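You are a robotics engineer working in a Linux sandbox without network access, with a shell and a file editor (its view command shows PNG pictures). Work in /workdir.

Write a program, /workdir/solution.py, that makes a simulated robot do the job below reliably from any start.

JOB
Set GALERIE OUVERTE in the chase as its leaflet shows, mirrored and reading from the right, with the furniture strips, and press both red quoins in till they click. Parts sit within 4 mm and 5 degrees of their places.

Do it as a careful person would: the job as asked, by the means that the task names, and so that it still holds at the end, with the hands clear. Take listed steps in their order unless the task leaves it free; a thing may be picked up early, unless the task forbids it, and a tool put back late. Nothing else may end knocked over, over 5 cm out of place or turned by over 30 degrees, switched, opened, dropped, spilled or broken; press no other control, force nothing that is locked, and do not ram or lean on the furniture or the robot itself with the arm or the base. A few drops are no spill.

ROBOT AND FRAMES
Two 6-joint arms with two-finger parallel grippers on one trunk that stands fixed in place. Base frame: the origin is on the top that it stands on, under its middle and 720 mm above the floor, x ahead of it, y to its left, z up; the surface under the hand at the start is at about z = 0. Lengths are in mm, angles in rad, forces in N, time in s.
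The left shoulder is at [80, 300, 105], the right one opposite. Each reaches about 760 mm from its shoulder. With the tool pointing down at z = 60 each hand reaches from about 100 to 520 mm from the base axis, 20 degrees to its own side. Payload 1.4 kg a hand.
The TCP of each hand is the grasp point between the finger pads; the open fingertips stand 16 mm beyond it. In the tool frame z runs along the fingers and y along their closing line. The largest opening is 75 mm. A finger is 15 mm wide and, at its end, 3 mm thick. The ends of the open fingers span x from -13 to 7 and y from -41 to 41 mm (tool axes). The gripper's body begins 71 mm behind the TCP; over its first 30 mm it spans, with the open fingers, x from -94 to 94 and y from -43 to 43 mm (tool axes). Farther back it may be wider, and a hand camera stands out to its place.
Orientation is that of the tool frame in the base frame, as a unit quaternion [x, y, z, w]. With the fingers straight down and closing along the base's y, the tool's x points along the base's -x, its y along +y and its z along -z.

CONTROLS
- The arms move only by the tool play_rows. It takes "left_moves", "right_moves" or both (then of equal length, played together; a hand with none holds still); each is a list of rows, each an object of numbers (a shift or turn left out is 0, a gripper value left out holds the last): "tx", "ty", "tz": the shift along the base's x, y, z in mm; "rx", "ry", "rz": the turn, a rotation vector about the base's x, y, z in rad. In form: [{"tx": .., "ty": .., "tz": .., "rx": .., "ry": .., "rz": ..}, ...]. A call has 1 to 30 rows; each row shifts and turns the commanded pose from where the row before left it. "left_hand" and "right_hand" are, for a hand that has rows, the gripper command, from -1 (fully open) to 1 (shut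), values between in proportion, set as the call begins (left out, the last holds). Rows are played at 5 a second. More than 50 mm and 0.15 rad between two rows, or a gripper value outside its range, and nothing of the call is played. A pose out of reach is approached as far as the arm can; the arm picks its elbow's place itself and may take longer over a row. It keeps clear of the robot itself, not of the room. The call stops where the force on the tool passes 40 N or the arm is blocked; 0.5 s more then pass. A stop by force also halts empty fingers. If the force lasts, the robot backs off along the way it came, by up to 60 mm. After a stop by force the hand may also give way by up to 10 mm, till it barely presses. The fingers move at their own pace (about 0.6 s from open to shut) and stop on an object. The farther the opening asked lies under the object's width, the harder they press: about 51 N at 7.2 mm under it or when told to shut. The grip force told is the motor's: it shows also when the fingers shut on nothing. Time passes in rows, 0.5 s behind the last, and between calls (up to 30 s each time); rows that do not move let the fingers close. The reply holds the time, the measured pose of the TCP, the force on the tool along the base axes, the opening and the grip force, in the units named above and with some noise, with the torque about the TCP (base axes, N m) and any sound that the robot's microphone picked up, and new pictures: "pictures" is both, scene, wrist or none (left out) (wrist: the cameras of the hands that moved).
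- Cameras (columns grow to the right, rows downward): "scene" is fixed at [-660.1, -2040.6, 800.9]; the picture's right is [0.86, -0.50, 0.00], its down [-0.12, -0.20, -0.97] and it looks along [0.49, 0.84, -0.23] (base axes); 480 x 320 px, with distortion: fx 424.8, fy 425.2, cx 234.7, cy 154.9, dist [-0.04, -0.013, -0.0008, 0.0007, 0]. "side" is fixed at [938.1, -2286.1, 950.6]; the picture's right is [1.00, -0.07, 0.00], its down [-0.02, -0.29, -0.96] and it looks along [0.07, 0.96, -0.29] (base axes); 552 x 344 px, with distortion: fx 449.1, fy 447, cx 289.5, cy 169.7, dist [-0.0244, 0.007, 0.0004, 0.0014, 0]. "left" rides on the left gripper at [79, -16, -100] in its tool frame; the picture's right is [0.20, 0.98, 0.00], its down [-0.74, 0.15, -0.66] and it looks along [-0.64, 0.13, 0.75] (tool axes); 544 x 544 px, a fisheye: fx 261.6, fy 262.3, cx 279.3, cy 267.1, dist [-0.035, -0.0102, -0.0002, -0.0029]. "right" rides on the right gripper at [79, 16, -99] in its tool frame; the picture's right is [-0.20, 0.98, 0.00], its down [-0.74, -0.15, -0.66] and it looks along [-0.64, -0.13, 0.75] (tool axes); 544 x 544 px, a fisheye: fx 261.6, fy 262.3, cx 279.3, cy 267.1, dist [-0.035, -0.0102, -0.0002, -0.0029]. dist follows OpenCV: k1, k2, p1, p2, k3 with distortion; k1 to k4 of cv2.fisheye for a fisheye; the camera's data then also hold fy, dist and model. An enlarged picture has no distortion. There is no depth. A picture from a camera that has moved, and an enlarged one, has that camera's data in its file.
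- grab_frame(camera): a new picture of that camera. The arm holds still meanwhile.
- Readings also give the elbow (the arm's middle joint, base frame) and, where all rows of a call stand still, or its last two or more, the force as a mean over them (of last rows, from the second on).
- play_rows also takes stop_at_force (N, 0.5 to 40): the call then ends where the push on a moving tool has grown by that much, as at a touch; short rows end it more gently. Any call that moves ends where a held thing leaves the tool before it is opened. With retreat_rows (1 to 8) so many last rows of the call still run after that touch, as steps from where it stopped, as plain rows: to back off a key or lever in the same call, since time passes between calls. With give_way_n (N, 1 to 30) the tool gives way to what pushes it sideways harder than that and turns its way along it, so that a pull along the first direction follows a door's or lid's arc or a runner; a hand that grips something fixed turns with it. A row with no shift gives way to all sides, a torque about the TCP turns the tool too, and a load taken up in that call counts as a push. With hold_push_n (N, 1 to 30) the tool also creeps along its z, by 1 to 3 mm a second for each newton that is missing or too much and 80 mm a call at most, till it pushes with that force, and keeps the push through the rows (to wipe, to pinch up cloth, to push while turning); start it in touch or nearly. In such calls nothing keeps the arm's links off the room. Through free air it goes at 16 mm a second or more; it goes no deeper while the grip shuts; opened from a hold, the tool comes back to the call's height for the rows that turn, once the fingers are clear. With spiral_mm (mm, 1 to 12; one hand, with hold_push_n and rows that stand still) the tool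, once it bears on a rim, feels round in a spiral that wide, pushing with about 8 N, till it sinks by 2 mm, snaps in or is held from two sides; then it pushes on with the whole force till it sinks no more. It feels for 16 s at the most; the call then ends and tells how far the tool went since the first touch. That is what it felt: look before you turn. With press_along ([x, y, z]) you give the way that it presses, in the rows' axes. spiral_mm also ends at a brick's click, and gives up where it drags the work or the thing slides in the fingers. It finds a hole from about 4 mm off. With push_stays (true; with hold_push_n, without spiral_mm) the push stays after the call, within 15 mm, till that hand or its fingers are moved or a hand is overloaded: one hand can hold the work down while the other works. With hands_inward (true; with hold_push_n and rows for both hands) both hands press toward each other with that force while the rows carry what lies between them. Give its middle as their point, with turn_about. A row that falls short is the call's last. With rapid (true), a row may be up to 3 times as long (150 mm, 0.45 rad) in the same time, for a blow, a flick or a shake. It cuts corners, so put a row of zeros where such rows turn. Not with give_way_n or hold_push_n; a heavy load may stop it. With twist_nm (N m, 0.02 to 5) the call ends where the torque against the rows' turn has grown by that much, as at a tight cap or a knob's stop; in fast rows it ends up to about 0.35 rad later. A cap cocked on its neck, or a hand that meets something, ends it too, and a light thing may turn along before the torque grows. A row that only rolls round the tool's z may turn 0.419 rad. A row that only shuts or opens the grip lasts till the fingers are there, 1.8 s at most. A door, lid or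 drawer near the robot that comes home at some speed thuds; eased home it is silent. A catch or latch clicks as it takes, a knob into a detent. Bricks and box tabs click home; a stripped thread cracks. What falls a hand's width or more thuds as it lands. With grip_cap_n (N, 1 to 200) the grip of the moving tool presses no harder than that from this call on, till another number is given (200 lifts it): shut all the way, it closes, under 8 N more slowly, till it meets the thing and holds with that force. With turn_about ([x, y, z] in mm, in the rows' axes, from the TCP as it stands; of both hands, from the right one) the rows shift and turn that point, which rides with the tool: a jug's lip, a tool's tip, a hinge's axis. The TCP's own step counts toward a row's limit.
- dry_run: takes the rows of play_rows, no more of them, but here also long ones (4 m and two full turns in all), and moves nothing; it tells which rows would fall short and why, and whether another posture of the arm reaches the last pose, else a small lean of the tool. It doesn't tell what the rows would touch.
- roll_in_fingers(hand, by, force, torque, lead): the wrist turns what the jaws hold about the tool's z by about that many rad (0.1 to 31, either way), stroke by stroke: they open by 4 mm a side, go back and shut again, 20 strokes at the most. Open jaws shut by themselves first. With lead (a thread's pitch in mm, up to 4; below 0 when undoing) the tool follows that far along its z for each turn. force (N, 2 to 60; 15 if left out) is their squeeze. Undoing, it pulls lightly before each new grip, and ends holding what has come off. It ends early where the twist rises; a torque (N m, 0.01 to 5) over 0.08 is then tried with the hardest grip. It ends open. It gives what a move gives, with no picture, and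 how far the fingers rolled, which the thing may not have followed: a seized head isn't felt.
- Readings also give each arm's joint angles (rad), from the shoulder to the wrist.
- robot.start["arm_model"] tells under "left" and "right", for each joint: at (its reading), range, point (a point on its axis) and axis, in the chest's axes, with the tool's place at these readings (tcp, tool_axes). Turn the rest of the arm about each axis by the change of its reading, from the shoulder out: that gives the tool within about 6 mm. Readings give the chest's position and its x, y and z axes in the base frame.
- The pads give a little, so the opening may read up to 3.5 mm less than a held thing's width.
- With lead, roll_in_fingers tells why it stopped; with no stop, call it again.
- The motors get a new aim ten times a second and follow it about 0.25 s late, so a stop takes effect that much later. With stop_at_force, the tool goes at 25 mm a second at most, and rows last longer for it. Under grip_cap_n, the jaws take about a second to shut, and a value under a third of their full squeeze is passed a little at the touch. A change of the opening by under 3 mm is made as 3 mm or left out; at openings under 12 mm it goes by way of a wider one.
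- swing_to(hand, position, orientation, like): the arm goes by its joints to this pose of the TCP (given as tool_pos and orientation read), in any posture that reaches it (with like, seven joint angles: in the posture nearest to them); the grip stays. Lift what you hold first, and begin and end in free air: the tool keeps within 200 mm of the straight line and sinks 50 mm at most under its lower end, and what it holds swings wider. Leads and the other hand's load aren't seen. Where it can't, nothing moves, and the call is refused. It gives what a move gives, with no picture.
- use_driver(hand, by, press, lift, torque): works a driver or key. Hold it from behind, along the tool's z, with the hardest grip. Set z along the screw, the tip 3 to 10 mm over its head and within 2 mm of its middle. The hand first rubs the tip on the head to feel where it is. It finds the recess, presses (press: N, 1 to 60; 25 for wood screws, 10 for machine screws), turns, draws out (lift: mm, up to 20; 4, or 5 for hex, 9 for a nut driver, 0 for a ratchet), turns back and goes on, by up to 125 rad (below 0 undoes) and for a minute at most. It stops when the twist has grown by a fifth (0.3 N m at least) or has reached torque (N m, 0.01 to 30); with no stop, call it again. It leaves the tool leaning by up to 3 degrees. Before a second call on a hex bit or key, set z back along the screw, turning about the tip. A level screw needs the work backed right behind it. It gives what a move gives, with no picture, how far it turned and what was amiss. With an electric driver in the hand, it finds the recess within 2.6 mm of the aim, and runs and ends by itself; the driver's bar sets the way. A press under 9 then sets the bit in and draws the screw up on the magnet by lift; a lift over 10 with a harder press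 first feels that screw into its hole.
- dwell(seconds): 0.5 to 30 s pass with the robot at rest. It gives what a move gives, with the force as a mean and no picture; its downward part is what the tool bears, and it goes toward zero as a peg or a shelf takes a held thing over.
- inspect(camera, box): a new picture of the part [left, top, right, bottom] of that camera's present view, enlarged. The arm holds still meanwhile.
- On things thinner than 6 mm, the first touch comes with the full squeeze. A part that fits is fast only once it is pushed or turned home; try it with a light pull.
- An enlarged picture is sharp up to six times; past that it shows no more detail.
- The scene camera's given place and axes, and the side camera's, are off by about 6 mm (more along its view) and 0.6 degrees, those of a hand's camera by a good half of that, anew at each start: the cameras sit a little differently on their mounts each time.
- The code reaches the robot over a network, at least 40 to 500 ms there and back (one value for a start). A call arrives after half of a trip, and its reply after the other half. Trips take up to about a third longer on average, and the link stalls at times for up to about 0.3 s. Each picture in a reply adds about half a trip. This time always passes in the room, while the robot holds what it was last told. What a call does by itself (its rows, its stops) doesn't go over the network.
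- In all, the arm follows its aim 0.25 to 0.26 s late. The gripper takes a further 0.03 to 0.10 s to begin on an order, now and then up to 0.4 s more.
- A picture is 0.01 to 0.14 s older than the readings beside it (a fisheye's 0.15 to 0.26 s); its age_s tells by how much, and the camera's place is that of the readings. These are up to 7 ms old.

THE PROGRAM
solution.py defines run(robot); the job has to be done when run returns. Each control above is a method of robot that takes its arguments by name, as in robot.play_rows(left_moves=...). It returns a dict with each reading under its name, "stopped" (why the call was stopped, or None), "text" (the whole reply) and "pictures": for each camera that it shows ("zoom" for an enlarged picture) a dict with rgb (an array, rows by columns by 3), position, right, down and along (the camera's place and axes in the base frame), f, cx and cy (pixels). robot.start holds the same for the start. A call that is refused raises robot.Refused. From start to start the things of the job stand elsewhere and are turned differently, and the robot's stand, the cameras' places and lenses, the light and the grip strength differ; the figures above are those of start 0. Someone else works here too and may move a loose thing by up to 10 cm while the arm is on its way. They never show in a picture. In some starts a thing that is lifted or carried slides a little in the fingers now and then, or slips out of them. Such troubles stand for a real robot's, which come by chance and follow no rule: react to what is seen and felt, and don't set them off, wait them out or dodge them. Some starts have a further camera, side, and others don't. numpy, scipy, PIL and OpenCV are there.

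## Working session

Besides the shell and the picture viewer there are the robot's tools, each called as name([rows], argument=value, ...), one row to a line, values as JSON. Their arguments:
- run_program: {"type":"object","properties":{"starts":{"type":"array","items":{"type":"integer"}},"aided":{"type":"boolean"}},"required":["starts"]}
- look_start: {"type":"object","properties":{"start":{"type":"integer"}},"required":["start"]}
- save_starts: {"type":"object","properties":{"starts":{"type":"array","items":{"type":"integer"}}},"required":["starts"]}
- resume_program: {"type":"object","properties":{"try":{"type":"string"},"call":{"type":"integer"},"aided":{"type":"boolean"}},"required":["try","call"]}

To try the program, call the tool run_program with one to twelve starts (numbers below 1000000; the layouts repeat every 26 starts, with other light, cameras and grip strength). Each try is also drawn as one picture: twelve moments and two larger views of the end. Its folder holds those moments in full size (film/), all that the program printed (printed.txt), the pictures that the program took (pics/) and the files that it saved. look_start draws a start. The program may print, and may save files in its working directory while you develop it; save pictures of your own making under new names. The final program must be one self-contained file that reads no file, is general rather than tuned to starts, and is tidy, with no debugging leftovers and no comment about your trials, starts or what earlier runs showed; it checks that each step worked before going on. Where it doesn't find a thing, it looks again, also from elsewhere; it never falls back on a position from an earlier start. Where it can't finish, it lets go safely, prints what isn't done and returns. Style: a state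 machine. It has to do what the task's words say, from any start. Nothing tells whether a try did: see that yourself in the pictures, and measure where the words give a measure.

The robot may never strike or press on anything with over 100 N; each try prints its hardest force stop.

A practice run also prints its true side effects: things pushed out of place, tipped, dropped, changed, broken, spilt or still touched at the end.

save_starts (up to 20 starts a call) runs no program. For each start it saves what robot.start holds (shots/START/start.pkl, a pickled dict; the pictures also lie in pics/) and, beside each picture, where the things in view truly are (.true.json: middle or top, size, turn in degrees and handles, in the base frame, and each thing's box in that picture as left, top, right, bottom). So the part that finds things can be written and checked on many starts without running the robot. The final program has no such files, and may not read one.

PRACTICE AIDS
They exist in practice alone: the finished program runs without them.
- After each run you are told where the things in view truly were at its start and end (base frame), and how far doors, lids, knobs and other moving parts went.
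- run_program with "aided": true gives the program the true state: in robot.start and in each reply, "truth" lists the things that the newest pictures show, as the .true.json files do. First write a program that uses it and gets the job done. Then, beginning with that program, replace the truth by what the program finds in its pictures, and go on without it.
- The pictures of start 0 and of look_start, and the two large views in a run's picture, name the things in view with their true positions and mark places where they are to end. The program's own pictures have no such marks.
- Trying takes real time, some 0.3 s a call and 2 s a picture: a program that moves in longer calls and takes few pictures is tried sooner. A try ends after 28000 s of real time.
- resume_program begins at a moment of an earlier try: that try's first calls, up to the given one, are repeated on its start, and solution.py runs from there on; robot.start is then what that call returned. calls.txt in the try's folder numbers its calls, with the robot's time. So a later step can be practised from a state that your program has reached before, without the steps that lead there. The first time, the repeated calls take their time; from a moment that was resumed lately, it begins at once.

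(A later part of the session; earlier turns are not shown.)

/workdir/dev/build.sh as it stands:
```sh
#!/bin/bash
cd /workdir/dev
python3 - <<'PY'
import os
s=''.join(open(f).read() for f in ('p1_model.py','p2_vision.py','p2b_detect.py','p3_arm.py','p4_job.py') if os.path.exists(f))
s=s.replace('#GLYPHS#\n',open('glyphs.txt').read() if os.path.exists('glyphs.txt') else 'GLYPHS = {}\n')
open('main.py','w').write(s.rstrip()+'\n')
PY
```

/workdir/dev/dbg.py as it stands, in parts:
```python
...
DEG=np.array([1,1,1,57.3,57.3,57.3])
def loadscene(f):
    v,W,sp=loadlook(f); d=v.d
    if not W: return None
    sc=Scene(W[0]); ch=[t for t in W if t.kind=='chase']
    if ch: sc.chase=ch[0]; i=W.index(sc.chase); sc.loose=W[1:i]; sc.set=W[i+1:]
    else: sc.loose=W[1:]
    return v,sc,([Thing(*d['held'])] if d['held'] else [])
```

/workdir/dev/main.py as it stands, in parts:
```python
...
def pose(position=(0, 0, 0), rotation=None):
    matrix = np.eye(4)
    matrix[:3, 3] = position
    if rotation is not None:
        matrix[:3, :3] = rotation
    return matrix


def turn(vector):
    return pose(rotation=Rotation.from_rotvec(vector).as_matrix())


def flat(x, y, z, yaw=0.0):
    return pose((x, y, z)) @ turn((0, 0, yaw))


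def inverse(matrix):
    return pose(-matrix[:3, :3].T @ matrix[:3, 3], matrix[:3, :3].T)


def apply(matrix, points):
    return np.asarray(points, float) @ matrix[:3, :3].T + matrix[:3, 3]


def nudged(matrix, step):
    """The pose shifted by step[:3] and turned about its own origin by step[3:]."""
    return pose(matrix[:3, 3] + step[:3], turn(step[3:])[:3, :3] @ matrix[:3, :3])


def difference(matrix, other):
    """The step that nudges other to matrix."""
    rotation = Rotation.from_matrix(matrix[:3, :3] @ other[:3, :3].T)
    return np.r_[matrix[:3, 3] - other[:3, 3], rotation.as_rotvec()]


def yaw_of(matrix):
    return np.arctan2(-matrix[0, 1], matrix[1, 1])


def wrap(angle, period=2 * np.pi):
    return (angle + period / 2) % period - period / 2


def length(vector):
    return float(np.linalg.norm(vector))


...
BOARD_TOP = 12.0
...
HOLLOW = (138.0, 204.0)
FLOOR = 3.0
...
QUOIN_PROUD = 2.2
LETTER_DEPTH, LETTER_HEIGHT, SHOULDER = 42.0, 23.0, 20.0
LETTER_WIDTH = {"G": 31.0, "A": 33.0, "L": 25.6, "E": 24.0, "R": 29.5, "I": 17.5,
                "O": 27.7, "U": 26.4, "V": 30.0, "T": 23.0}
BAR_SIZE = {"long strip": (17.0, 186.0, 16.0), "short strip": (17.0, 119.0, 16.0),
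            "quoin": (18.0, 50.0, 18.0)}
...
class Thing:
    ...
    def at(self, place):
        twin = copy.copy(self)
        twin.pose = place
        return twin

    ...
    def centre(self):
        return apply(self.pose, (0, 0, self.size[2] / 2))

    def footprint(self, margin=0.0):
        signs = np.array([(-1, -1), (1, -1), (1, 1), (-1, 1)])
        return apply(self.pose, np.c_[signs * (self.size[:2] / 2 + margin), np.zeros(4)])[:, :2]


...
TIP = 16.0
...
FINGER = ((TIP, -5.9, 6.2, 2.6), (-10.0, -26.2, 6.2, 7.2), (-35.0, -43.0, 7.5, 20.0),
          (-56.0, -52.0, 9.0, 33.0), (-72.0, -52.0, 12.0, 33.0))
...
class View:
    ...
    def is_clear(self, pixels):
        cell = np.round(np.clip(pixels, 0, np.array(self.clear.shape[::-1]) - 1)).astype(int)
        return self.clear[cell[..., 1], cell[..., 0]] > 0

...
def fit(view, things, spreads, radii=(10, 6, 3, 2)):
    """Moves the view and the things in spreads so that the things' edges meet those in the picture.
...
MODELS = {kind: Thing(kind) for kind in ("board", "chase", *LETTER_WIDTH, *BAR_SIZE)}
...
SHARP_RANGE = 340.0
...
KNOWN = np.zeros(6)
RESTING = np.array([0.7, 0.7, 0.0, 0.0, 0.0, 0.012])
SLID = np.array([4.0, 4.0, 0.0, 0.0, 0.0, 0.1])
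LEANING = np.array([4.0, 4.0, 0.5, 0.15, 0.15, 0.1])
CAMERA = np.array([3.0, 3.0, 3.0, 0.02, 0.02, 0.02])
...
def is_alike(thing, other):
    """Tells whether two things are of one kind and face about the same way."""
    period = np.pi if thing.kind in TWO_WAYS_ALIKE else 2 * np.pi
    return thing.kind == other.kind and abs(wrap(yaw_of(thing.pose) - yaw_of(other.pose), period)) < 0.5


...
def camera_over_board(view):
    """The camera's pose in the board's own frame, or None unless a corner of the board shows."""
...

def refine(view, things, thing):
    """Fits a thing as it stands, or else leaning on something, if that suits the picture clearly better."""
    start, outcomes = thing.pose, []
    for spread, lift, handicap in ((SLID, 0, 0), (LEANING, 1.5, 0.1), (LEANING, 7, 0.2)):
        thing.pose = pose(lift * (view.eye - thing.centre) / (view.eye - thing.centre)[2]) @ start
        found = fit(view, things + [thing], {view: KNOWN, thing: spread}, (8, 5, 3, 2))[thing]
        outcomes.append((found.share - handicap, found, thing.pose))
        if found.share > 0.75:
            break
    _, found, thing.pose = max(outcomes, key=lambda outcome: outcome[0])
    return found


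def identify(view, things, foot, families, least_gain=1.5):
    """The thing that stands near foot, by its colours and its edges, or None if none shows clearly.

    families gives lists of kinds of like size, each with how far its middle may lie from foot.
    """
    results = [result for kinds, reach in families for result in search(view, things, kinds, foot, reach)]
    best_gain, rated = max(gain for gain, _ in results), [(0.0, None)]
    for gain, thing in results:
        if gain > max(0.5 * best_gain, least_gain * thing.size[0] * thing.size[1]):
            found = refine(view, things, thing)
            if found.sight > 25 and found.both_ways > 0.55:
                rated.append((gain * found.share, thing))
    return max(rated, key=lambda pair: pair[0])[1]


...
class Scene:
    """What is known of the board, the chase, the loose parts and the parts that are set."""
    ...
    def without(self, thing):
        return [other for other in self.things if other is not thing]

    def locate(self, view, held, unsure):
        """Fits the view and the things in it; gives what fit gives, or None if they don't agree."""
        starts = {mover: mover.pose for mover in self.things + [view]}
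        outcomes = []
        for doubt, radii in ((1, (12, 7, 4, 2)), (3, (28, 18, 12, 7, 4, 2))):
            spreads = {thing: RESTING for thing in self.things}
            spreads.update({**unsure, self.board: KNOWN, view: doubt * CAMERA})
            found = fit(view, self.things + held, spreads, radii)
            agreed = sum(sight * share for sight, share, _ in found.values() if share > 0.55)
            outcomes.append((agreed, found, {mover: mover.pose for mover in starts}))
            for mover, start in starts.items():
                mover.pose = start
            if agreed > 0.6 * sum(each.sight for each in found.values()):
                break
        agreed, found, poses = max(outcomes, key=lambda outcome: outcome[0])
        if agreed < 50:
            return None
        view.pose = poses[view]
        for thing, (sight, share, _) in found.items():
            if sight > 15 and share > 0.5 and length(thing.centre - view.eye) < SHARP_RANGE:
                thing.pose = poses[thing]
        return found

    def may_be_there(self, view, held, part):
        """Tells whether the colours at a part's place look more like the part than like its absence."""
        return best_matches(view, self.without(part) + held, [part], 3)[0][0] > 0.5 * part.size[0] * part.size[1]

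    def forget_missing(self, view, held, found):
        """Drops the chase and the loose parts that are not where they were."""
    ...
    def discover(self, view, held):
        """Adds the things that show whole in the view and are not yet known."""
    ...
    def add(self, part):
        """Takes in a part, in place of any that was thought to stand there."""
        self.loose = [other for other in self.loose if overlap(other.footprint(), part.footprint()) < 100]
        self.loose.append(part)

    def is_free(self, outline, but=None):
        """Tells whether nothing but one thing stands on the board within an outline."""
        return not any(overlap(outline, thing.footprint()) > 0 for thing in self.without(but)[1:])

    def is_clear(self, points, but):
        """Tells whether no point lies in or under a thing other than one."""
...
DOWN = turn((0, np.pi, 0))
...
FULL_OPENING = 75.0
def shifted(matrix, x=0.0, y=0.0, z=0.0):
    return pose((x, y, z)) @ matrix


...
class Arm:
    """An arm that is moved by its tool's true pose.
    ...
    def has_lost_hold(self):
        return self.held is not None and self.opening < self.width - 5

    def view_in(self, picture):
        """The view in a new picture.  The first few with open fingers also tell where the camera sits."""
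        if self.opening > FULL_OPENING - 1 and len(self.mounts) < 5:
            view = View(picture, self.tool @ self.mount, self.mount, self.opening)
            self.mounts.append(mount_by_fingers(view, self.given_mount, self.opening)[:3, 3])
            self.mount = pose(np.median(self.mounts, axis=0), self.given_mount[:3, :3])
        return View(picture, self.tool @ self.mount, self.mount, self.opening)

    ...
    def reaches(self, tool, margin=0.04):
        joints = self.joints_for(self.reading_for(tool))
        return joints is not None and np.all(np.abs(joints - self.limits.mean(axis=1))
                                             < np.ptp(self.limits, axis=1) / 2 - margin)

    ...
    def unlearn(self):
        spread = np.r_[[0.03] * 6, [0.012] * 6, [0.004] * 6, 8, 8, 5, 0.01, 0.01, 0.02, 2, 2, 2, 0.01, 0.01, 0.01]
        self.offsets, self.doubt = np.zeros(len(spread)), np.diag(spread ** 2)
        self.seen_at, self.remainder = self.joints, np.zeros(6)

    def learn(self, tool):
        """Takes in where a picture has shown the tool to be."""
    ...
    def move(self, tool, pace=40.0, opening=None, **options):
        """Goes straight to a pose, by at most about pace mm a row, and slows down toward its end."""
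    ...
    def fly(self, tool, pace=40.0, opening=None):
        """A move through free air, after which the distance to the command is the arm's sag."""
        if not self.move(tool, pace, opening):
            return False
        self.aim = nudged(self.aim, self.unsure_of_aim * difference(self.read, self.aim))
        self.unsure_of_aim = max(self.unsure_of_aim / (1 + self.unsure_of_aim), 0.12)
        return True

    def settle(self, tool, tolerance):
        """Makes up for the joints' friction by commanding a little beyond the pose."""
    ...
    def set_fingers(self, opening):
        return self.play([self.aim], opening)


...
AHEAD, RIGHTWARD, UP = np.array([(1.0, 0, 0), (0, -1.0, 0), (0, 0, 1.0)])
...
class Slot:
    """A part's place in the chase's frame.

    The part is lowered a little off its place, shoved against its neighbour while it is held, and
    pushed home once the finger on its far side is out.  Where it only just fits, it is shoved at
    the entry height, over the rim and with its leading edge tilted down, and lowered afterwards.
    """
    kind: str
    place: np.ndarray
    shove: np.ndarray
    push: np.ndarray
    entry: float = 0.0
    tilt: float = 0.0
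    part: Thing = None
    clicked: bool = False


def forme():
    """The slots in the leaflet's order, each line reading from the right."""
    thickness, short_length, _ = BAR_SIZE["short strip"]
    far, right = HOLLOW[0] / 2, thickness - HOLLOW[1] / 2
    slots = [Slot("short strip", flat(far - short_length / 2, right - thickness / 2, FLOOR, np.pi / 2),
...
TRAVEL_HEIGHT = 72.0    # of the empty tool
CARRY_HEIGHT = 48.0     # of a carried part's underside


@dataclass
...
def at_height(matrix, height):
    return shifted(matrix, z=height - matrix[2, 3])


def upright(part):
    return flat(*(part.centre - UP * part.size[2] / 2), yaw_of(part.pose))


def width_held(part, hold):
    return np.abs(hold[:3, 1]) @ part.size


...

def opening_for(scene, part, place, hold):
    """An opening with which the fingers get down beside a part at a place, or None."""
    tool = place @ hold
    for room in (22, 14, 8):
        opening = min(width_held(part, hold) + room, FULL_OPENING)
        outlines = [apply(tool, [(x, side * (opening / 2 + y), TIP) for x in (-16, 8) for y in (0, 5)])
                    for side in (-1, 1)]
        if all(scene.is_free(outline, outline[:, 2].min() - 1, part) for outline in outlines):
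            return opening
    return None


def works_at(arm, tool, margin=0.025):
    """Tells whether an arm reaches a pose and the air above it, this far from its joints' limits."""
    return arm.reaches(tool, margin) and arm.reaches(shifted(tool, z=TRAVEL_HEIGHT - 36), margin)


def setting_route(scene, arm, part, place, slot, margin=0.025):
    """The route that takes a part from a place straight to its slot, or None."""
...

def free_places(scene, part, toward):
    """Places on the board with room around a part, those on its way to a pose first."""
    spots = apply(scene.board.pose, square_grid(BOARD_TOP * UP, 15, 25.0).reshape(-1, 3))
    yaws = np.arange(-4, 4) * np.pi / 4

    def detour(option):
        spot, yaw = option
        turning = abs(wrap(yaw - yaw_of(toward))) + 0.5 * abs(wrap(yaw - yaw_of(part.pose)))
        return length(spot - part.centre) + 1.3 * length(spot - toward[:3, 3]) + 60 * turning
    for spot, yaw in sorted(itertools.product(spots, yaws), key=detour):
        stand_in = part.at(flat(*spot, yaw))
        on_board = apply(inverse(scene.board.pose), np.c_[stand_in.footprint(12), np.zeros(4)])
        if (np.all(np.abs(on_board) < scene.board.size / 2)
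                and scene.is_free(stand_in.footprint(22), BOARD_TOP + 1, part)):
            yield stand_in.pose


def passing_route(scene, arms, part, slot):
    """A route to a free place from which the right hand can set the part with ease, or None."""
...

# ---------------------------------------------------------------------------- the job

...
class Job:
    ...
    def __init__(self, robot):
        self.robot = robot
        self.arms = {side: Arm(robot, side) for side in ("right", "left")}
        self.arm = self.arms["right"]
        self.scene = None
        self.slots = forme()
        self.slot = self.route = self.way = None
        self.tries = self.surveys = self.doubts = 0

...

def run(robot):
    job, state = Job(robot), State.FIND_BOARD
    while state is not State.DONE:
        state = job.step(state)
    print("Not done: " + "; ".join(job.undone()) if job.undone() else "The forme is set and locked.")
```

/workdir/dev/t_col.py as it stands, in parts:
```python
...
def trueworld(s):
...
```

```bash
cd /workdir/dev; grep -E "look c(18|2[0-9]|6[0-9]|7[0-9]|2[89][0-9]|31[0-9]|36[0-9]|40[0-9]) " -B1 -A1 ../runs/018_start5/printed.txt | grep -E " l err|look|unsure|NEW" | cut -c1-190 | head -60; cat > t_c.py <<'E'
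from dbg import *
from t_col import trueworld
v,sc,held=loadscene('../runs/018_start5/l319.pkl'); C=v.pose
W=trueworld(5); F=sc.board.pose@inverse(W[-1].pose)
for t in sc.loose:
    if t.centre[1]>100: print(t.kind,apply(inverse(F),t.pose[:3,3]).round(1),'%.1f'%np.degrees(yaw_of(inverse(F)@t.pose)))
st={t:t.pose for t in sc.things}
for doubt,radii,sp0 in((1,(12,7,4,2),RESTING),(3,(28,18,12,7,4,2),RESTING),(1,(12,7,4,2),SLID),(1,(12,9,7,5,4,3,2,2),RESTING)):
    v.pose=C
    for t in st: t.pose=st[t]
    sp={t:sp0 for t in sc.things}; sp[sc.board]=KNOWN; sp[v]=doubt*CAMERA
    q=fit(v,sc.things,sp,radii); print((difference(v.pose,C)*DEG).round(1),[(t.kind,round(f.sight),round(f.share,2),(difference(t.pose,st[t])*DEG)[[0,1,5]].round(1).tolist()) for t,f in q.items() if f.sight>10])
E
python3 t_c.py
```

```text
    travel c17(1) l err [-0.3  0.7 -0.2 -0.2  0.1 -0.2] aim-rd [ 0.2 -0.6  0.1] F [1.8 0.5 1.4] w 75.0
  look c18 n 612 0.98 innov [-30.5  -8.7   3.8  -2.2  -4.   -0.3] 8.1s low: []
     NEW E [267. 315.  12.] 4
    travel c19(1) l err [-2.9 -1.   1.  -0.1 -0.1  0.2] aim-rd [ 2.5  1.6 -0. ] F [-1.9 -0.2 -0.5] w 75.0
  look c20 n 672 0.96 innov [-8.4 21.2 12.5 -0.6 -2.  -0.2] 3.1s low: []
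     NEW short strip [439. 228.  12.] 5
    travel c21(1) l err [-1.3  0.6  1.9 -0.2 -0.1  0.5] aim-rd [ 0.7 -0.6 -1.5] F [-3.9  1.6 -1.4] w 38.9
  look c22 n 660 0.87 innov [ 2.1 10.5 -3.  -0.   2.2  0.6] 0.3s low: []
     unsure short strip [204.94   0.98   0.9 ] [-0.4  0.  -0.   0.  -0.  -0.8]
    travel c26(2) l err [-0.  -0.9 -2.3  0.3  0.3 -0.2] aim-rd [-0.3  0.9  2. ] F [ 1.6 -0.8 -0.7] w 16.0
  look c27 n 1103 0.89 innov [18.8  2.2 -1.7 -0.9 -1.9  0.1] 0.4s low: []
  look c64 n 1357 0.91 innov [ 1.1 -0.   0.2  0.2  0.3 -0. ] 0.2s low: []
  look c70 n 1218 0.88 innov [-0.   0.6 -0.3 -0.1 -0.2  0. ] 0.2s low: ['T 41 0.59']
     unsure G [80.32  0.93  0.88] [-1.1  1.5 -0.  -0.  -0.  -0.2]
  look c77 n 1384 0.92 innov [-0.5  0.3  0.3  0.   0.2  0.1] 0.2s low: []
     unsure G [97.43  0.96  0.92] [ 0.1  0.1  0.   0.   0.  -0.2]
    travel c279(1) l err [-2.2  0.4  2.3 -0.   0.1  0.4] aim-rd [ 1.7 -0.3 -2. ] F [-0.7  0.9  0.7] w 64.3
  look c280 n 644 0.87 innov [-3.3 -0.   1.9  0.2  0.3 -0. ] 0.1s low: []
     unsure U [103.06   0.66   0.65] [ 0.8 -1.5 -0.   0.   0.  -0.1]
    travel c285(2) l err [ 0.9  0.2  1.9 -0.3 -0.3 -0.2] aim-rd [-1.  -0.1 -1.6] F [-0.9  1.7 -0.6] w 41.5
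  look c286 n 981 0.87 innov [ 4.6  0.6  0.1 -0.3 -0.1 -0. ] 2.7s low: ['O 37 0.53']
  look c294 n 819 0.91 innov [-0.3  0.5 -0.   0.  -0.4 -0. ] 0.2s low: []
     unsure U [104.01   0.93   0.92] [-2.4  2.3 -0.  -0.  -0.  -0.9]
  look c316 n 1106 0.87 innov [ 0.3  0.6  0.   0.1 -0.1 -0. ] 0.3s low: ['E 68 0.57']
     unsure U [92.    0.92  0.91] [ 0.5  0.2  0.   0.   0.  -0.1]
    travel c318(1) l err [-0.4 -2.   0.8  0.  -0.4  1.5] aim-rd [-0.6  1.5 -0.7] F [1.2 0.2 0.3] w 64.4
  look c319 n 616 0.74 innov [-4.  -9.4  0.5  0.1 -0.4 -0.1] 0.3s low: []
     unsure V [117.22   0.62   0.58] [ 0.4 -0.2 -0.   0.   0.  -0.3]
    travel c360(2) l err [-1.3 -0.2  3.  -0.3 -0.  -0.2] aim-rd [ 1.   0.2 -2.6] F [-3.1  3.1 -0.6] w 41.5
  look c361 n 749 0.87 innov [ 1.6  0.4  0.  -0.3 -0.2 -0. ] 0.2s low: ['V 46 0.56']
  look c369 n 795 0.90 innov [-0.5 -0.2 -0.7  0.1 -0.5  0.1] 1.7s low: ['R 38 0.22']
     unsure E [116.19   0.87   0.85] [-2.9  0.3 -0.  -0.  -0.  -1.2]
    travel c400(1) l err [ 0.7 -1.2  1.7 -0.4 -0.2  0. ] aim-rd [-0.8  0.9 -1.4] F [1.4 0.6 1.2] w 63.9
  look c401 n 373 0.88 innov [-0.5 -4.   0.1  0.   0.1 -0.1] 0.1s low: ['R 90 0.55']
     unsure R [90.29  0.55  0.48] [ 0.1  0.2 -0.   0.  -0.  -0.4]
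    travel c406(2) l err [-0.6  0.2  0.8 -0.1  0.1 -0.4] aim-rd [ 0.4 -0.2 -0.8] F [-1.8  1.5 -1.4] w 41.3
  look c407 n 684 0.88 innov [ 0.2  0.8  0.1 -0.3 -0.2 -0.1] 0.2s low: ['E 50 0.41']
long strip [419.   95.2  12. ] 2.1
E [296.9 309.4  12. ] 2.2
V [216.1 306.8  12. ] -1.1
E [376.7 312.3  12. ] 3.0
R [217.  239.9  10.2] 4.5
[-4.3 -5.9  0.7 -0.2 -0.3 -0.1] [('board', 107, np.float64(0.74), [-0.0, -0.0, 0.0]), ('long strip', 21, np.float64(1.0), [-0.0, 0.3, -0.0]), ('E', 108, np.float64(0.35), [0.1, 0.1, 0.0]), ('V', 115, np.float64(0.12), [0.4, -0.1, -0.3]), ('E', 98, np.float64(0.44), [0.3, -0.1, -0.0]), ('R', 74, np.float64(0.04), [0.1, 0.2, -0.0])]
[-4.7 -9.2  0.6  0.1 -0.4 -0.1] [('board', 107, np.float64(0.84), [-0.0, 0.0, 0.0]), ('long strip', 23, np.float64(1.0), [-0.3, -0.7, 0.5]), ('E', 111, np.float64(0.8), [-0.2, 0.1, 0.0]), ('V', 117, np.float64(0.64), [0.4, 0.1, -0.2]), ('E', 96, np.float64(0.85), [0.1, -0.0, 0.0]), ('R', 80, np.float64(0.88), [1.6, -0.1, -0.0])]
[-4.5 -3.   0.9 -0.1 -0.3 -0.1] [('board', 105, np.float64(0.74), [0.0, 0.0, -0.0]), ('long strip', 21, np.float64(1.0), [-0.3, 3.7, 0.2]), ('E', 108, np.float64(0.22), [1.1, -6.1, 3.7]), ('V', 108, np.float64(0.12), [0.3, -3.2, -0.7]), ('E', 96, np.float64(0.86), [0.1, 5.5, -0.2]), ('R', 81, np.float64(0.95), [2.3, 5.2, -0.3])]
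[-4.3 -8.6  0.9 -0.  -0.3 -0.1] [('board', 107, np.float64(0.81), [-0.0, 0.0, 0.0]), ('long strip', 22, np.float64(0.93), [-0.3, -0.6, 0.4]), ('E', 110, np.float64(0.81), [-0.0, 0.4, 0.0]), ('V', 117, np.float64(0.66), [0.5, 0.3, -0.2]), ('E', 97, np.float64(0.85), [0.3, 0.2, 0.0]), ('R', 81, np.float64(0.77), [1.4, -0.1, 0.1])]
```

```bash
cd /workdir/dev; python3 - <<'E'
s=open('p2b_detect.py').read()
def sub(a,b,new):
    global s
    i=s.index(a); j=s.index(b,i); s=s[:i]+new+s[j:]
sub("    def locate(self","    def may_be_there",'''    def locate(self, view, held):
        """Fits the view and the things in it; gives what fit gives, or None if they don't agree."""
        starts = {mover: mover.pose for mover in self.things + [view]}
        outcomes = []
        for doubt, radii in ((1, (12, 9, 6, 4, 2)), (3, (28, 18, 12, 9, 6, 4, 2))):
            spreads = {**dict.fromkeys(self.things, RESTING), self.board: KNOWN, view: doubt * CAMERA}
            found = fit(view, self.things + held, spreads, radii)
            agreed = sum(sight * share for sight, share, _ in found.values() if share > 0.55)
            outcomes.append((agreed, found, {mover: mover.pose for mover in starts}))
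            for mover, start in starts.items():
                mover.pose = start
            if agreed > 0.7 * sum(each.sight for each in found.values()):
                break
        agreed, found, poses = max(outcomes, key=lambda outcome: outcome[0])
        if agreed < 50:
            return None
        view.pose = poses[view]
        for thing, (sight, share, _) in found.items():
            if sight > 15 and share > 0.5 and length(thing.centre - view.eye) < SHARP_RANGE:
                thing.pose = poses[thing]
        return found

''')
sub("def refine(view","def identify",'''def best_fit(view, things, thing, guesses):
    """Fits a thing from each guess of its pose, spread and handicap until one suits well; keeps the best."""
    outcomes = []
    for start, spread, handicap in guesses:
        thing.pose = start
        found = fit(view, things + [thing], {view: KNOWN, thing: spread}, (9, 6, 3, 2))[thing]
        outcomes.append(((found.share + found.both_ways) / 2 - handicap, found, thing.pose))
        if outcomes[-1][0] > 0.7:
            break
    _, found, thing.pose = max(outcomes, key=lambda outcome: outcome[0])
    return found


def flat_or_leaning(view, thing):
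    """Guesses for a thing that looks as if it stood flat at its place, but may lean on something."""
    to_eye = (view.eye - thing.centre) / (view.eye - thing.centre)[2]
    return [(pose(lift * to_eye) @ thing.pose, spread, handicap)
            for lift, spread, handicap in ((0, SLID, 0), (1.5, LEANING, 0.1), (7, LEANING, 0.2))]


''')
s=s.replace("found = refine(view, things, thing)","found = best_fit(view, things, thing, flat_or_leaning(view, thing))")
open('p2b_detect.py','w').write(s)

s=open('p4_job.py').read()
s=s.replace('''    part: Thing = None
    clicked: bool = False
''','''    part: Thing = None
    clicked: bool = False
    checked_again: bool = False

    @property
    def rest_height(self):
        return BOARD_TOP + FLOOR + QUOIN_PROUD * (self.kind == "quoin")
''')
sub("def opening_for","def works_at",'''def finger_points(opening, margin):
    """Points all over the ends of both fingers, grown by a margin, in the tool's frame."""
    return [(x, side * (opening / 2 + y), height + margin)
            for height, back, front, thickness in np.linspace(*FINGER[:2], 10)
            for x in np.linspace(back - margin, front + margin, 8)
            for y in (0, thickness + margin) for side in (-1, 1)]


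def opening_for(scene, part, place, hold):
    """An opening with which the fingers get down beside a part at a place, or None."""
    for room, margin in ((22, 3.0), (14, 2.0), (9, 1.0), (6, 0.0)):
        opening = min(width_held(part, hold) + room, FULL_OPENING)
        if scene.is_clear(apply(place @ hold, finger_points(opening, margin)), part):
            return opening
    return None


''')
s=s.replace("scene.is_free(stand_in.footprint(22), BOARD_TOP + 1, part)","scene.is_free(stand_in.footprint(22), part)")
s=s.replace('''def free_places(scene''','''def free_places(scene''')
sub("# ---------------------------------------------------------------------------- the job","def run(robot)",'''def route_for(scene, arms, parts, slot):
    """The simplest route that brings one of these parts to its slot or nearer to it, or None."""
    routes = itertools.chain((setting_route(scene, arms["right"], part, upright(part), slot) for part in parts),
                             (passing_route(scene, arms, part, slot) for part in parts))
    return next(filter(None, routes), None)


# ---------------------------------------------------------------------------- the job

PARKED = {"left": flat(300, 310, 90, -0.8) @ DOWN, "right": flat(290, -270, 90, 1.0) @ DOWN}
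BACK_OFF, GAP, BEYOND = 4.0, 8.5, 3.5
MOST_TRIES = 14     # at one slot, counting pushes and troubles


class Trouble(Exception):
    """A step has not gone as it should, and the job has to recover."""


class State(enum.Enum):
    FIND_BOARD = enum.auto()
    SURVEY = enum.auto()
    CHOOSE = enum.auto()
    PICK = enum.auto()
    PUT_ASIDE = enum.auto()
    SET = enum.auto()
    CHECK = enum.auto()
    PUSH = enum.auto()
    INSPECT = enum.auto()
    PRESS = enum.auto()
    RECOVER = enum.auto()
    FINISH = enum.auto()
    DONE = enum.auto()


class Job:
    """The state machine: each state is the method of its name, and returns the next state."""

    def __init__(self, robot):
        self.robot = robot
        self.arms = {side: Arm(robot, side) for side in ("right", "left")}
        self.arm = self.arms["right"]
        self.scene = None
        self.slots, self.amiss = forme(), []
        self.slot = self.route = self.way = None
        self.tries = self.surveys = self.unclear_looks = self.failed_looks = 0

    def step(self, state):
        try:
            return getattr(self, state.name.lower())()
        except (Trouble, self.robot.Refused) as trouble:
            print(f"{state.name}: {trouble}")
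            self.tries += 1
            if state is State.FINISH:
                return State.DONE
            return State.RECOVER if self.scene and self.tries < MOST_TRIES else State.FINISH

    # ---- moving

    def use(self, arm):
        """Makes an arm the working one, with the other out of its way."""
        for other in self.arms.values():
            if other is not arm and length(difference(other.tool, PARKED[other.side])[:3]) > 30:
                self.arm = other
                self.travel(PARKED[other.side])
        self.arm = arm

    def expect(self, ran):
        if self.arm.has_lost_hold():
            raise Trouble(f"the {self.arm.held.kind} has slipped out of the fingers")
        if not ran:
            raise Trouble(self.arm.reply["stopped"] or "a pose was out of reach")

    def rise(self, height):
        if self.arm.tool[2, 3] < height - 6:
            self.expect(self.arm.fly(at_height(self.arm.tool, height), 15))

    def travel(self, tool, opening=None):
        self.rise(min(tool[2, 3], TRAVEL_HEIGHT))
        self.expect(self.arm.fly(tool, 30 if self.arm.held else 40, opening))

    def overview(self, spot, yaw):
        """Goes high over a spot with open fingers, leaning outward to spare the wrist's range."""
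        outward = np.r_[spot[:2] - self.arm.pivots[0, :2], 0]
        lean = turn(0.15 * np.cross(outward, UP) / length(outward))
        for inward, height in ((0, 115), (0, 95), (30, 90), (60, 90), (100, 90)):
            place = np.r_[spot[:2], height] - inward * outward / length(outward)
            tool = pose(place) @ lean @ turn(yaw * UP) @ DOWN
            if self.arm.reaches(tool, 0.05):
                return self.travel(tool, FULL_OPENING)
        raise Trouble("there is no way to look from above")

    def creep(self, tool, pace, tolerance=None):
        """Moves slowly to a pose among the things; gives how far the tool ends from it."""
        self.expect(self.arm.move(tool, pace))
        if tolerance:
            self.expect(self.arm.settle(tool, tolerance))
        return difference(self.arm.tool, tool)[:3]

    def release(self, room):
        arm, part = self.arm, self.arm.held
        arm.held = None
        self.expect(arm.set_fingers(arm.width + room))
        self.rise(TRAVEL_HEIGHT - 6)
        return part

    def place_nearby(self):
        """A free place on the board that the working hand can put its part on."""
        arm = self.arm
        for place in free_places(self.scene, arm.held, arm.held.pose):
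            if works_at(arm, place @ inverse(arm.grip)):
                return place
        raise Trouble("there is no free place on the board")

    def setting_pose(self, shove, height, tilt=0.0):
        """The tool's pose with the held part this far beyond its slot and over the chase's floor."""
        slot = self.slot
        step = np.r_[shove * slot.shove - GAP * slot.push + height * UP, tilt * np.cross(UP, slot.shove)]
        return self.scene.chase.pose @ nudged(self.route.goal, step) @ inverse(self.arm.grip)

    # ---- looking

    def view(self):
        reply = self.robot.grab_frame(camera=self.arm.side)
        return self.arm.view_in(reply["pictures"][self.arm.side])

    def look(self, unsure=None):
        """Takes a picture, and brings the scene, the tool's pose and the grip up to date.

        unsure is a part that may have slid from where it is thought to be.
        """
        arm, scene, view = self.arm, self.scene, self.view()
        held = [arm.held] if arm.held else []
        found = scene.locate(view, held)
        self.failed_looks = 0 if found else self.failed_looks + 1
        if not found:
            raise Trouble("the picture doesn't show the things that it should")
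        arm.learn(view.pose @ inverse(arm.mount))
        if unsure:
            before = unsure.pose
            found[unsure] = best_fit(view, scene.without(unsure), unsure, [(before, SLID, 0)])
            if found[unsure].share < 0.5:
                unsure.pose = before
        if arm.held:
            found[arm.held] = self.measure_grip(view)
        scene.forget_missing(view, held, found)
        scene.discover(view, held)
        return view, found

    def measure_grip(self, view):
        """Finds how the held part sits between the fingers, where it may have slid or swung."""
        arm, axes = self.arm, np.abs(self.arm.tool[:3, :3])
        spread = np.r_[axes @ (4, 0.6, 4), axes @ (0.012, 0.1, 0.012)]
        slides = ((0, 0, 0), (0, 6, 0), (7, 0, 0), (-7, 0, 0), (0, 0, 0.2), (0, 0, -0.2), (0, 3, 0.4), (0, 3, -0.4))
        guesses = [(arm.tool @ pose((x, 0, z)) @ turn((0, swing, 0)) @ arm.grip, spread, 0.1 * any((x, z, swing)))
                   for x, z, swing in slides]
        found = best_fit(view, self.scene.things, arm.held, guesses)
        if found.share > 0.5:
            arm.grip = inverse(arm.tool) @ arm.held.pose
        arm.held.pose = arm.tool @ arm.grip
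        return found

    def confirm(self, part):
        """Makes sure from close by that a loose part is what and where it was thought to be."""
        scene, planned = self.scene, upright(part)
        view, found = self.look(part)
        letters = [(list(LETTER_WIDTH), 8)]
        read = part.is_letter and part in scene.loose and identify(view, scene.without(part), part.pose[:3, 3], letters)
        if read and not is_alike(read, part):
            scene.add(read)
            raise Trouble(f"what was taken for an upright {part.kind} reads otherwise")
        if not read and min(found[part].share, found[part].both_ways + 0.15) < 0.5:
            scene.loose = [other for other in scene.loose if other is not part]
        if part not in scene.loose or length(difference(upright(part), planned) * (1, 1, 1, 0, 0, 60)) > 8:
            raise Trouble(f"the {part.kind} is not where it was")

    # ---- judging

    def missing(self):
        """The kinds of thing that are still needed and whose whereabouts are not known."""
        needed = Counter(slot.kind for slot in self.slots if not slot.part)
        return list(needed - Counter(part.kind for part in self.scene.loose)) + ["chase"] * (not self.scene.chase)

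    def misplacement(self, slot, part):
        """How far a part is off a slot, as a shift and a turn in the chase's frame."""
        error = difference(inverse(self.scene.chase.pose) @ upright(part), slot.place)
        error[5] = wrap(error[5], np.pi if part.kind in BAR_SIZE else 2 * np.pi)
        return error

    def is_within(self, slot, part, shift, angle):
        """Tells whether a part lies on the chase's floor, this near to a slot."""
        error = self.misplacement(slot, part)
        return error[2] < 5 and length(error[:2]) < shift and abs(error[5]) < angle

    def is_pushable(self, slot, part):
        return part.kind != "quoin" and self.is_within(slot, part, 18, 0.25)

    def is_home(self, slot):
        error = self.misplacement(slot, slot.part)[:3]
        if slot.kind == "quoin":
            return slot.clicked or (self.is_within(slot, slot.part, 3.5, 0.06) and abs(error[1]) < 1.3)
        return self.is_within(slot, slot.part, 3.2, 0.045) and -error @ slot.shove < 2.8 and -error @ slot.push < 1.6

    def fill(self, slot, part):
        self.scene.loose = [other for other in self.scene.loose if other is not part]
        self.scene.set.append(part)
        slot.part = part

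    def reopen(self, slot, is_seen):
        self.scene.set.remove(slot.part)
        if is_seen:
            self.scene.add(slot.part)
        slot.part, slot.clicked = None, False

    # ---- states

    def find_board(self):
        """Finds the board with both cameras, and ties both arms to its frame."""
        read, seen = [], []
        for arm, side in zip(self.arms.values(), (-1, 1)):
            self.arm, camera = arm, None
            arm.unlearn()
            for x, y in ((280, 310), (280, 390), (350, 310), (240, 310), (380, 400), (300, 220)):
                self.overview(np.array([x, side * y]), 0.0)
                view = self.view()
                eye, camera = view.eye[:2], camera_over_board(view)
                if camera is not None:
                    break
            else:
                raise Trouble("the board is not to be seen")
            read.append(complex(*eye))
            seen.append(camera)
        on_board = [complex(*camera[:2, 3]) for camera in seen]
        yaw = np.angle((read[1] - read[0]) / (on_board[1] - on_board[0]))
        middle = np.mean(read) - np.exp(1j * yaw) * np.mean(on_board)
        self.scene = Scene(MODELS["board"].at(flat(middle.real, middle.imag, 0, yaw)))
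        for arm, camera in zip(self.arms.values(), seen):
            arm.learn(self.scene.board.pose @ camera @ inverse(arm.mount))
        self.surveys = self.failed_looks = 0
        return State.SURVEY

    def survey(self):
        """Looks over the board until all that is needed is found, from other places each time."""
        if self.surveys > 3:
            return State.FINISH
        shift, yaw = ((0, 0), (40, 0.7), (-40, -0.7), (0, 1.3))[self.surveys]
        self.surveys += 1
        for side, (x, y) in itertools.product((-1, 1), ((-45, 270), (60, 270), (35, 130), (-45, 90))):
            if self.missing():
                self.use(self.arms["right" if side < 0 else "left"])
                self.overview(apply(self.scene.board.pose, (x, side * (y + shift), 0)), -side * yaw)
                self.look()
        return State.CHOOSE

    def choose(self):
        """Picks the next slot, a part for it and the way to bring it there."""
        scene = self.scene
        self.slot = slot = next((slot for slot in self.slots if not slot.part), None)
        if not scene.chase:
            return State.SURVEY
        if not slot:
            return State.INSPECT
        parts = sorted((part for part in scene.loose if part.kind == slot.kind),
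                       key=lambda part: length(part.centre - scene.chase.centre))
        if parts and self.is_pushable(slot, parts[0]):
            self.fill(slot, parts[0])
            return State.PUSH
        self.route = route_for(scene, self.arms, parts, slot)
        if self.route:
            self.surveys = 0
            return State.PICK
        return State.SURVEY if self.missing() else State.FINISH

    def pick(self):
        """Goes over the route's part, makes sure of it and grips it."""
        route, scene, part = self.route, self.scene, self.route.part
        self.use(route.arm)
        arm = self.arm
        self.travel(shifted(upright(part) @ route.hold, z=HOVER), route.opening)
        self.confirm(part)
        if not opening_for(scene, part, upright(part), route.hold):
            raise Trouble(f"there is no room for the fingers at the {part.kind}")
        if length(self.creep(upright(part) @ route.hold, 12, (1.5, 1.5, 1.5))) > 5:
            raise Trouble(f"the fingers don't get down beside the {part.kind}")
        arm.width = width_held(part, route.hold)
        self.expect(arm.set_fingers(0))
        if abs(arm.opening + 0.7 - arm.width) > 2.5:
            self.expect(arm.set_fingers(route.opening))
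            raise Trouble(f"the fingers have not shut on the {part.kind}")
        squared = difference(inverse(arm.tool) @ part.pose, inverse(route.hold)) * (1, 0, 1, 0, 1, 0)
        arm.held, arm.grip = part, nudged(inverse(route.hold), squared)
        scene.loose.remove(part)
        return State.SET if route.into_chase else State.PUT_ASIDE

    def put_aside(self):
        """Stands the held part on a free place of the board."""
        arm, goal = self.arm, self.route.goal
        self.travel(at_height(goal, CARRY_HEIGHT) @ inverse(arm.grip))
        self.look()
        if not self.scene.is_free(arm.held.at(goal).footprint(15)) or not works_at(arm, goal @ inverse(arm.grip), 0):
            self.route.goal = self.place_nearby()
            raise Trouble("the place on the board won't do")
        if self.creep(goal @ inverse(arm.grip), 12, (3, 3, 1.5))[2] > 5:
            raise Trouble(f"the {arm.held.kind} doesn't get down to the board")
        part = self.release(12)
        part.pose = flat(*part.pose[:2, 3], BOARD_TOP, yaw_of(part.pose))
        self.scene.add(part)
        return State.CHOOSE

    def set(self):
        """Lowers the held part beside its slot, shoves it against its neighbour and lets go."""
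        arm, scene, slot, tool = self.arm, self.scene, self.slot, self.setting_pose
        if scene.chase:
            self.travel(tool(-BACK_OFF, CARRY_HEIGHT - BOARD_TOP - FLOOR))
            self.look()
        slide = difference(arm.grip, inverse(self.route.hold))
        if not scene.chase or abs(slide[2]) > 5 or abs(slide[4]) > 0.13 or (arm.held.is_letter and abs(slide[0]) > 4.5):
            self.route.goal, self.route.into_chase = self.place_nearby(), False
            raise Trouble(f"the {arm.held.kind} has slid in the fingers" if scene.chase else "the chase has moved")
        back, before = BACK_OFF, self.slots[self.slots.index(slot) - 1]
        if arm.held.is_letter and before.kind in LETTER_WIDTH:
            back += max(0.0, -self.misplacement(before, before.part)[:3] @ slot.shove)
        self.creep(tool(-back, LETTER_HEIGHT + 3, slot.tilt), 12, (1.2, 1.2, 3))
        if self.creep(tool(-back, slot.entry + 0.5, slot.tilt), 9, (1.5, 1.5, 1.5 if slot.entry else 3))[2] > 5:
            raise Trouble(f"the {slot.kind} meets something on its way down")
        self.creep(tool(BEYOND, slot.entry + 0.5, slot.tilt), 4)
        if slot.kind == "quoin":
            self.line_up_quoin()
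        elif slot.entry and self.creep(tool(BEYOND - 1, -1.5), 5, (9, 9, 5))[2] > 7.5:
            raise Trouble(f"the {slot.kind} doesn't go in")
        self.fill(slot, self.release(12 if slot.kind == "quoin" else 4))
        slot.part.pose = at_height(upright(slot.part), slot.rest_height)
        return State.CHECK

    def line_up_quoin(self):
        """Holds the quoin just over the two ridges of its seat, and centres it between them."""
        if self.creep(self.setting_pose(0.5, 5), 5, (9, 9, 2.5))[2] > 4:
            raise Trouble("the quoin doesn't go in")
        self.look()
        self.expect(self.arm.settle(self.setting_pose(-0.5, 5), (3, 0.4, 1.5)))

    def check(self):
        """Looks how the part lies: it is at home, or wants a push, or has to be taken up again."""
        slot, scene, part = self.slot, self.scene, self.slot.part
        view, found = self.look(part)
        if not scene.chase:
            raise Trouble("the chase is not where it was")
        foot = (*part.centre[:2], slot.rest_height)
        seen = part if found[part].share > 0.6 else identify(view, scene.without(part), foot, [([part.kind], 15)], 0)
        self.unclear_looks = 0 if seen else (self.unclear_looks + 1) % 3
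        if self.unclear_looks:
            raise Trouble(f"the {part.kind} doesn't show clearly")
        if not seen and not scene.may_be_there(view, [], part):
            self.reopen(slot, False)
            raise Trouble(f"the {part.kind} is not in its slot")
        part.pose = (seen or part).pose
        if not self.is_home(slot) and self.tries < MOST_TRIES - 4:
            self.tries += 1
            if self.is_pushable(slot, part):
                return State.PUSH
            if route_for(scene, self.arms, [part], slot):
                self.reopen(slot, True)
                return State.CHOOSE
        self.tries = 0
        return State.CHOOSE

    def push(self):
        """Pushes the part to its stop, with the flat of the shut fingertips."""
        slot, part = self.slot, self.slot.part
        error = self.misplacement(slot, part)[:3] * (1, 1, 0)
        way = slot.shove if -error @ slot.shove > 2.8 and not slot.entry else slot.push
        lag = -error @ way
        face = slot.place[:3, 3] + error - way * (np.abs(way @ slot.place[:3, :3]) @ part.size / 2)
        room = np.abs(way[:2]) @ HOLLOW / 2 + face @ way

        def tool(advance, height):
            yaw = np.arctan2(way[1], way[0]) + np.pi / 2
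            return self.scene.chase.pose @ flat(*(face + advance * way + (height + TIP) * UP), yaw) @ DOWN
        start = -min(11.0, room / 2)
        self.use(self.arms["right"])
        self.travel(tool(start, LETTER_HEIGHT + 8), 0)
        if room < 20:
            self.creep(tool(start, LETTER_HEIGHT + 2), 9, (1.2, 3, 3))
        if self.creep(tool(start, 7), 9, (2.5, 2.5, 2))[2] > 8:
            raise Trouble(f"the fingertips don't get down beside the {part.kind}")
        self.creep(tool(lag - 5 + BEYOND, 7), 5)
        part.pose = at_height(shifted(upright(part), *(lag * self.scene.chase.pose[:3, :3] @ way)), slot.rest_height)
        self.creep(tool(lag - 5 - BACK_OFF, 8), 10)
        self.rise(TRAVEL_HEIGHT)
        return State.CHECK

    def inspect(self):
        """Looks over the whole forme, before the quoins are pressed and afterwards."""
        scene = self.scene
        self.use(self.arms["right"])
        self.overview(apply(scene.chase.pose, 25 * AHEAD), 0.0)
        view, found = self.look()
        if not scene.chase:
            raise Trouble("the chase is not where it was")
        self.amiss = [slot for slot in self.slots if not self.is_within(slot, slot.part, 3.8, 0.08)
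                      or (found[slot.part].sight > 30 and found[slot.part].share < 0.35)]
        for slot in self.amiss:
            if not slot.checked_again:
                self.slot, slot.checked_again = slot, True
                return State.CHECK
        self.slot = next((slot for slot in self.slots if slot.kind == "quoin" and not slot.clicked), None)
        return State.PRESS if self.slot else State.FINISH

    def press(self):
        """Presses a quoin down, harder step by step, until it clicks."""
        arm, slot = self.arm, self.slot

        def tool(height):
            return upright(slot.part) @ flat(0, 0, slot.part.size[2] + TIP + height, np.pi / 2) @ DOWN
        self.travel(tool(22), 0)
        self.look()
        self.creep(tool(5), 8, (1.5, 1.5, 3))
        arm.heard = ""
        for depth in range(10, 60, 4):
            ran = arm.move(tool(-depth), 4)
            if arm.heard or not ran or arm.force[2] > 37:
                break
        slot.clicked = any(sound in arm.heard for sound in ("snap", "click"))
        if not ran:
            arm.aim = shifted(arm.aim, z=-5)
        self.expect(arm.move(tool(0), 12))
        self.travel(tool(35))
        if not slot.clicked:
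            self.reopen(slot, True)
            raise Trouble("the quoin has not clicked")
        slot.part.pose = at_height(slot.part.pose, BOARD_TOP + FLOOR)
        self.tries = 0
        return State.INSPECT

    def recover(self):
        """Gets the hand out from among the things, looks, and takes the job up again."""
        arm = self.arm
        if arm.has_lost_hold():
            arm.held = None
        if arm.held:
            self.rise(arm.tool[2, 3] + CARRY_HEIGHT - arm.held.pose[2, 3])
            return State.SET if self.route.into_chase else State.PUT_ASIDE
        self.rise(TRAVEL_HEIGHT)
        if self.failed_looks > 2 and not self.scene.set:
            return State.FIND_BOARD
        self.overview(arm.tool[:3, 3], (0.0, 0.8, yaw_of(arm.tool))[self.tries % 3])
        self.look()
        return State.CHECK if self.slot and self.slot.part and self.scene.chase else State.CHOOSE

    def finish(self):
        """Puts down what is still held, and draws both hands back."""
        arm = self.arm
        if arm.held and not arm.has_lost_hold():
            place = self.place_nearby()
            self.travel(at_height(place, CARRY_HEIGHT) @ inverse(arm.grip))
            self.creep(place @ inverse(arm.grip), 8, (3, 3, 1.5))
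            self.release(12)
        arm.held = None
        for self.arm in self.arms.values():
            self.travel(shifted(PARKED[self.arm.side], z=30), FULL_OPENING)
        return State.DONE

    def undone(self):
        """What is not done, in words."""
        faults = []
        for number, slot in enumerate(self.slots, 1):
            fault = ("is not set" if not slot.part else "doesn't sit in its place" if slot in self.amiss
                     else "has not clicked" if slot.kind == "quoin" and not slot.clicked else None)
            if fault:
                faults.append(f"part {number} ({slot.kind}) {fault}")
        return faults


''')
s=s.replace('''CARRY_HEIGHT = 48.0     # of a carried part's underside
''','''CARRY_HEIGHT = 48.0     # of a carried part's underside
HOVER = 34.0            # of the tool over where it grips or lets go
''')
s=s.replace("shifted(tool, z=TRAVEL_HEIGHT - 36)","shifted(tool, z=HOVER + 2)")
s=s.replace("self.slot = self.route = self.way = None","self.slot = self.route = None")
open('p4_job.py','w').write(s)
E
./build.sh; python3 -m pyflakes main.py 2>/dev/null; python3 -c "import main"
```

```text
(no output)
```

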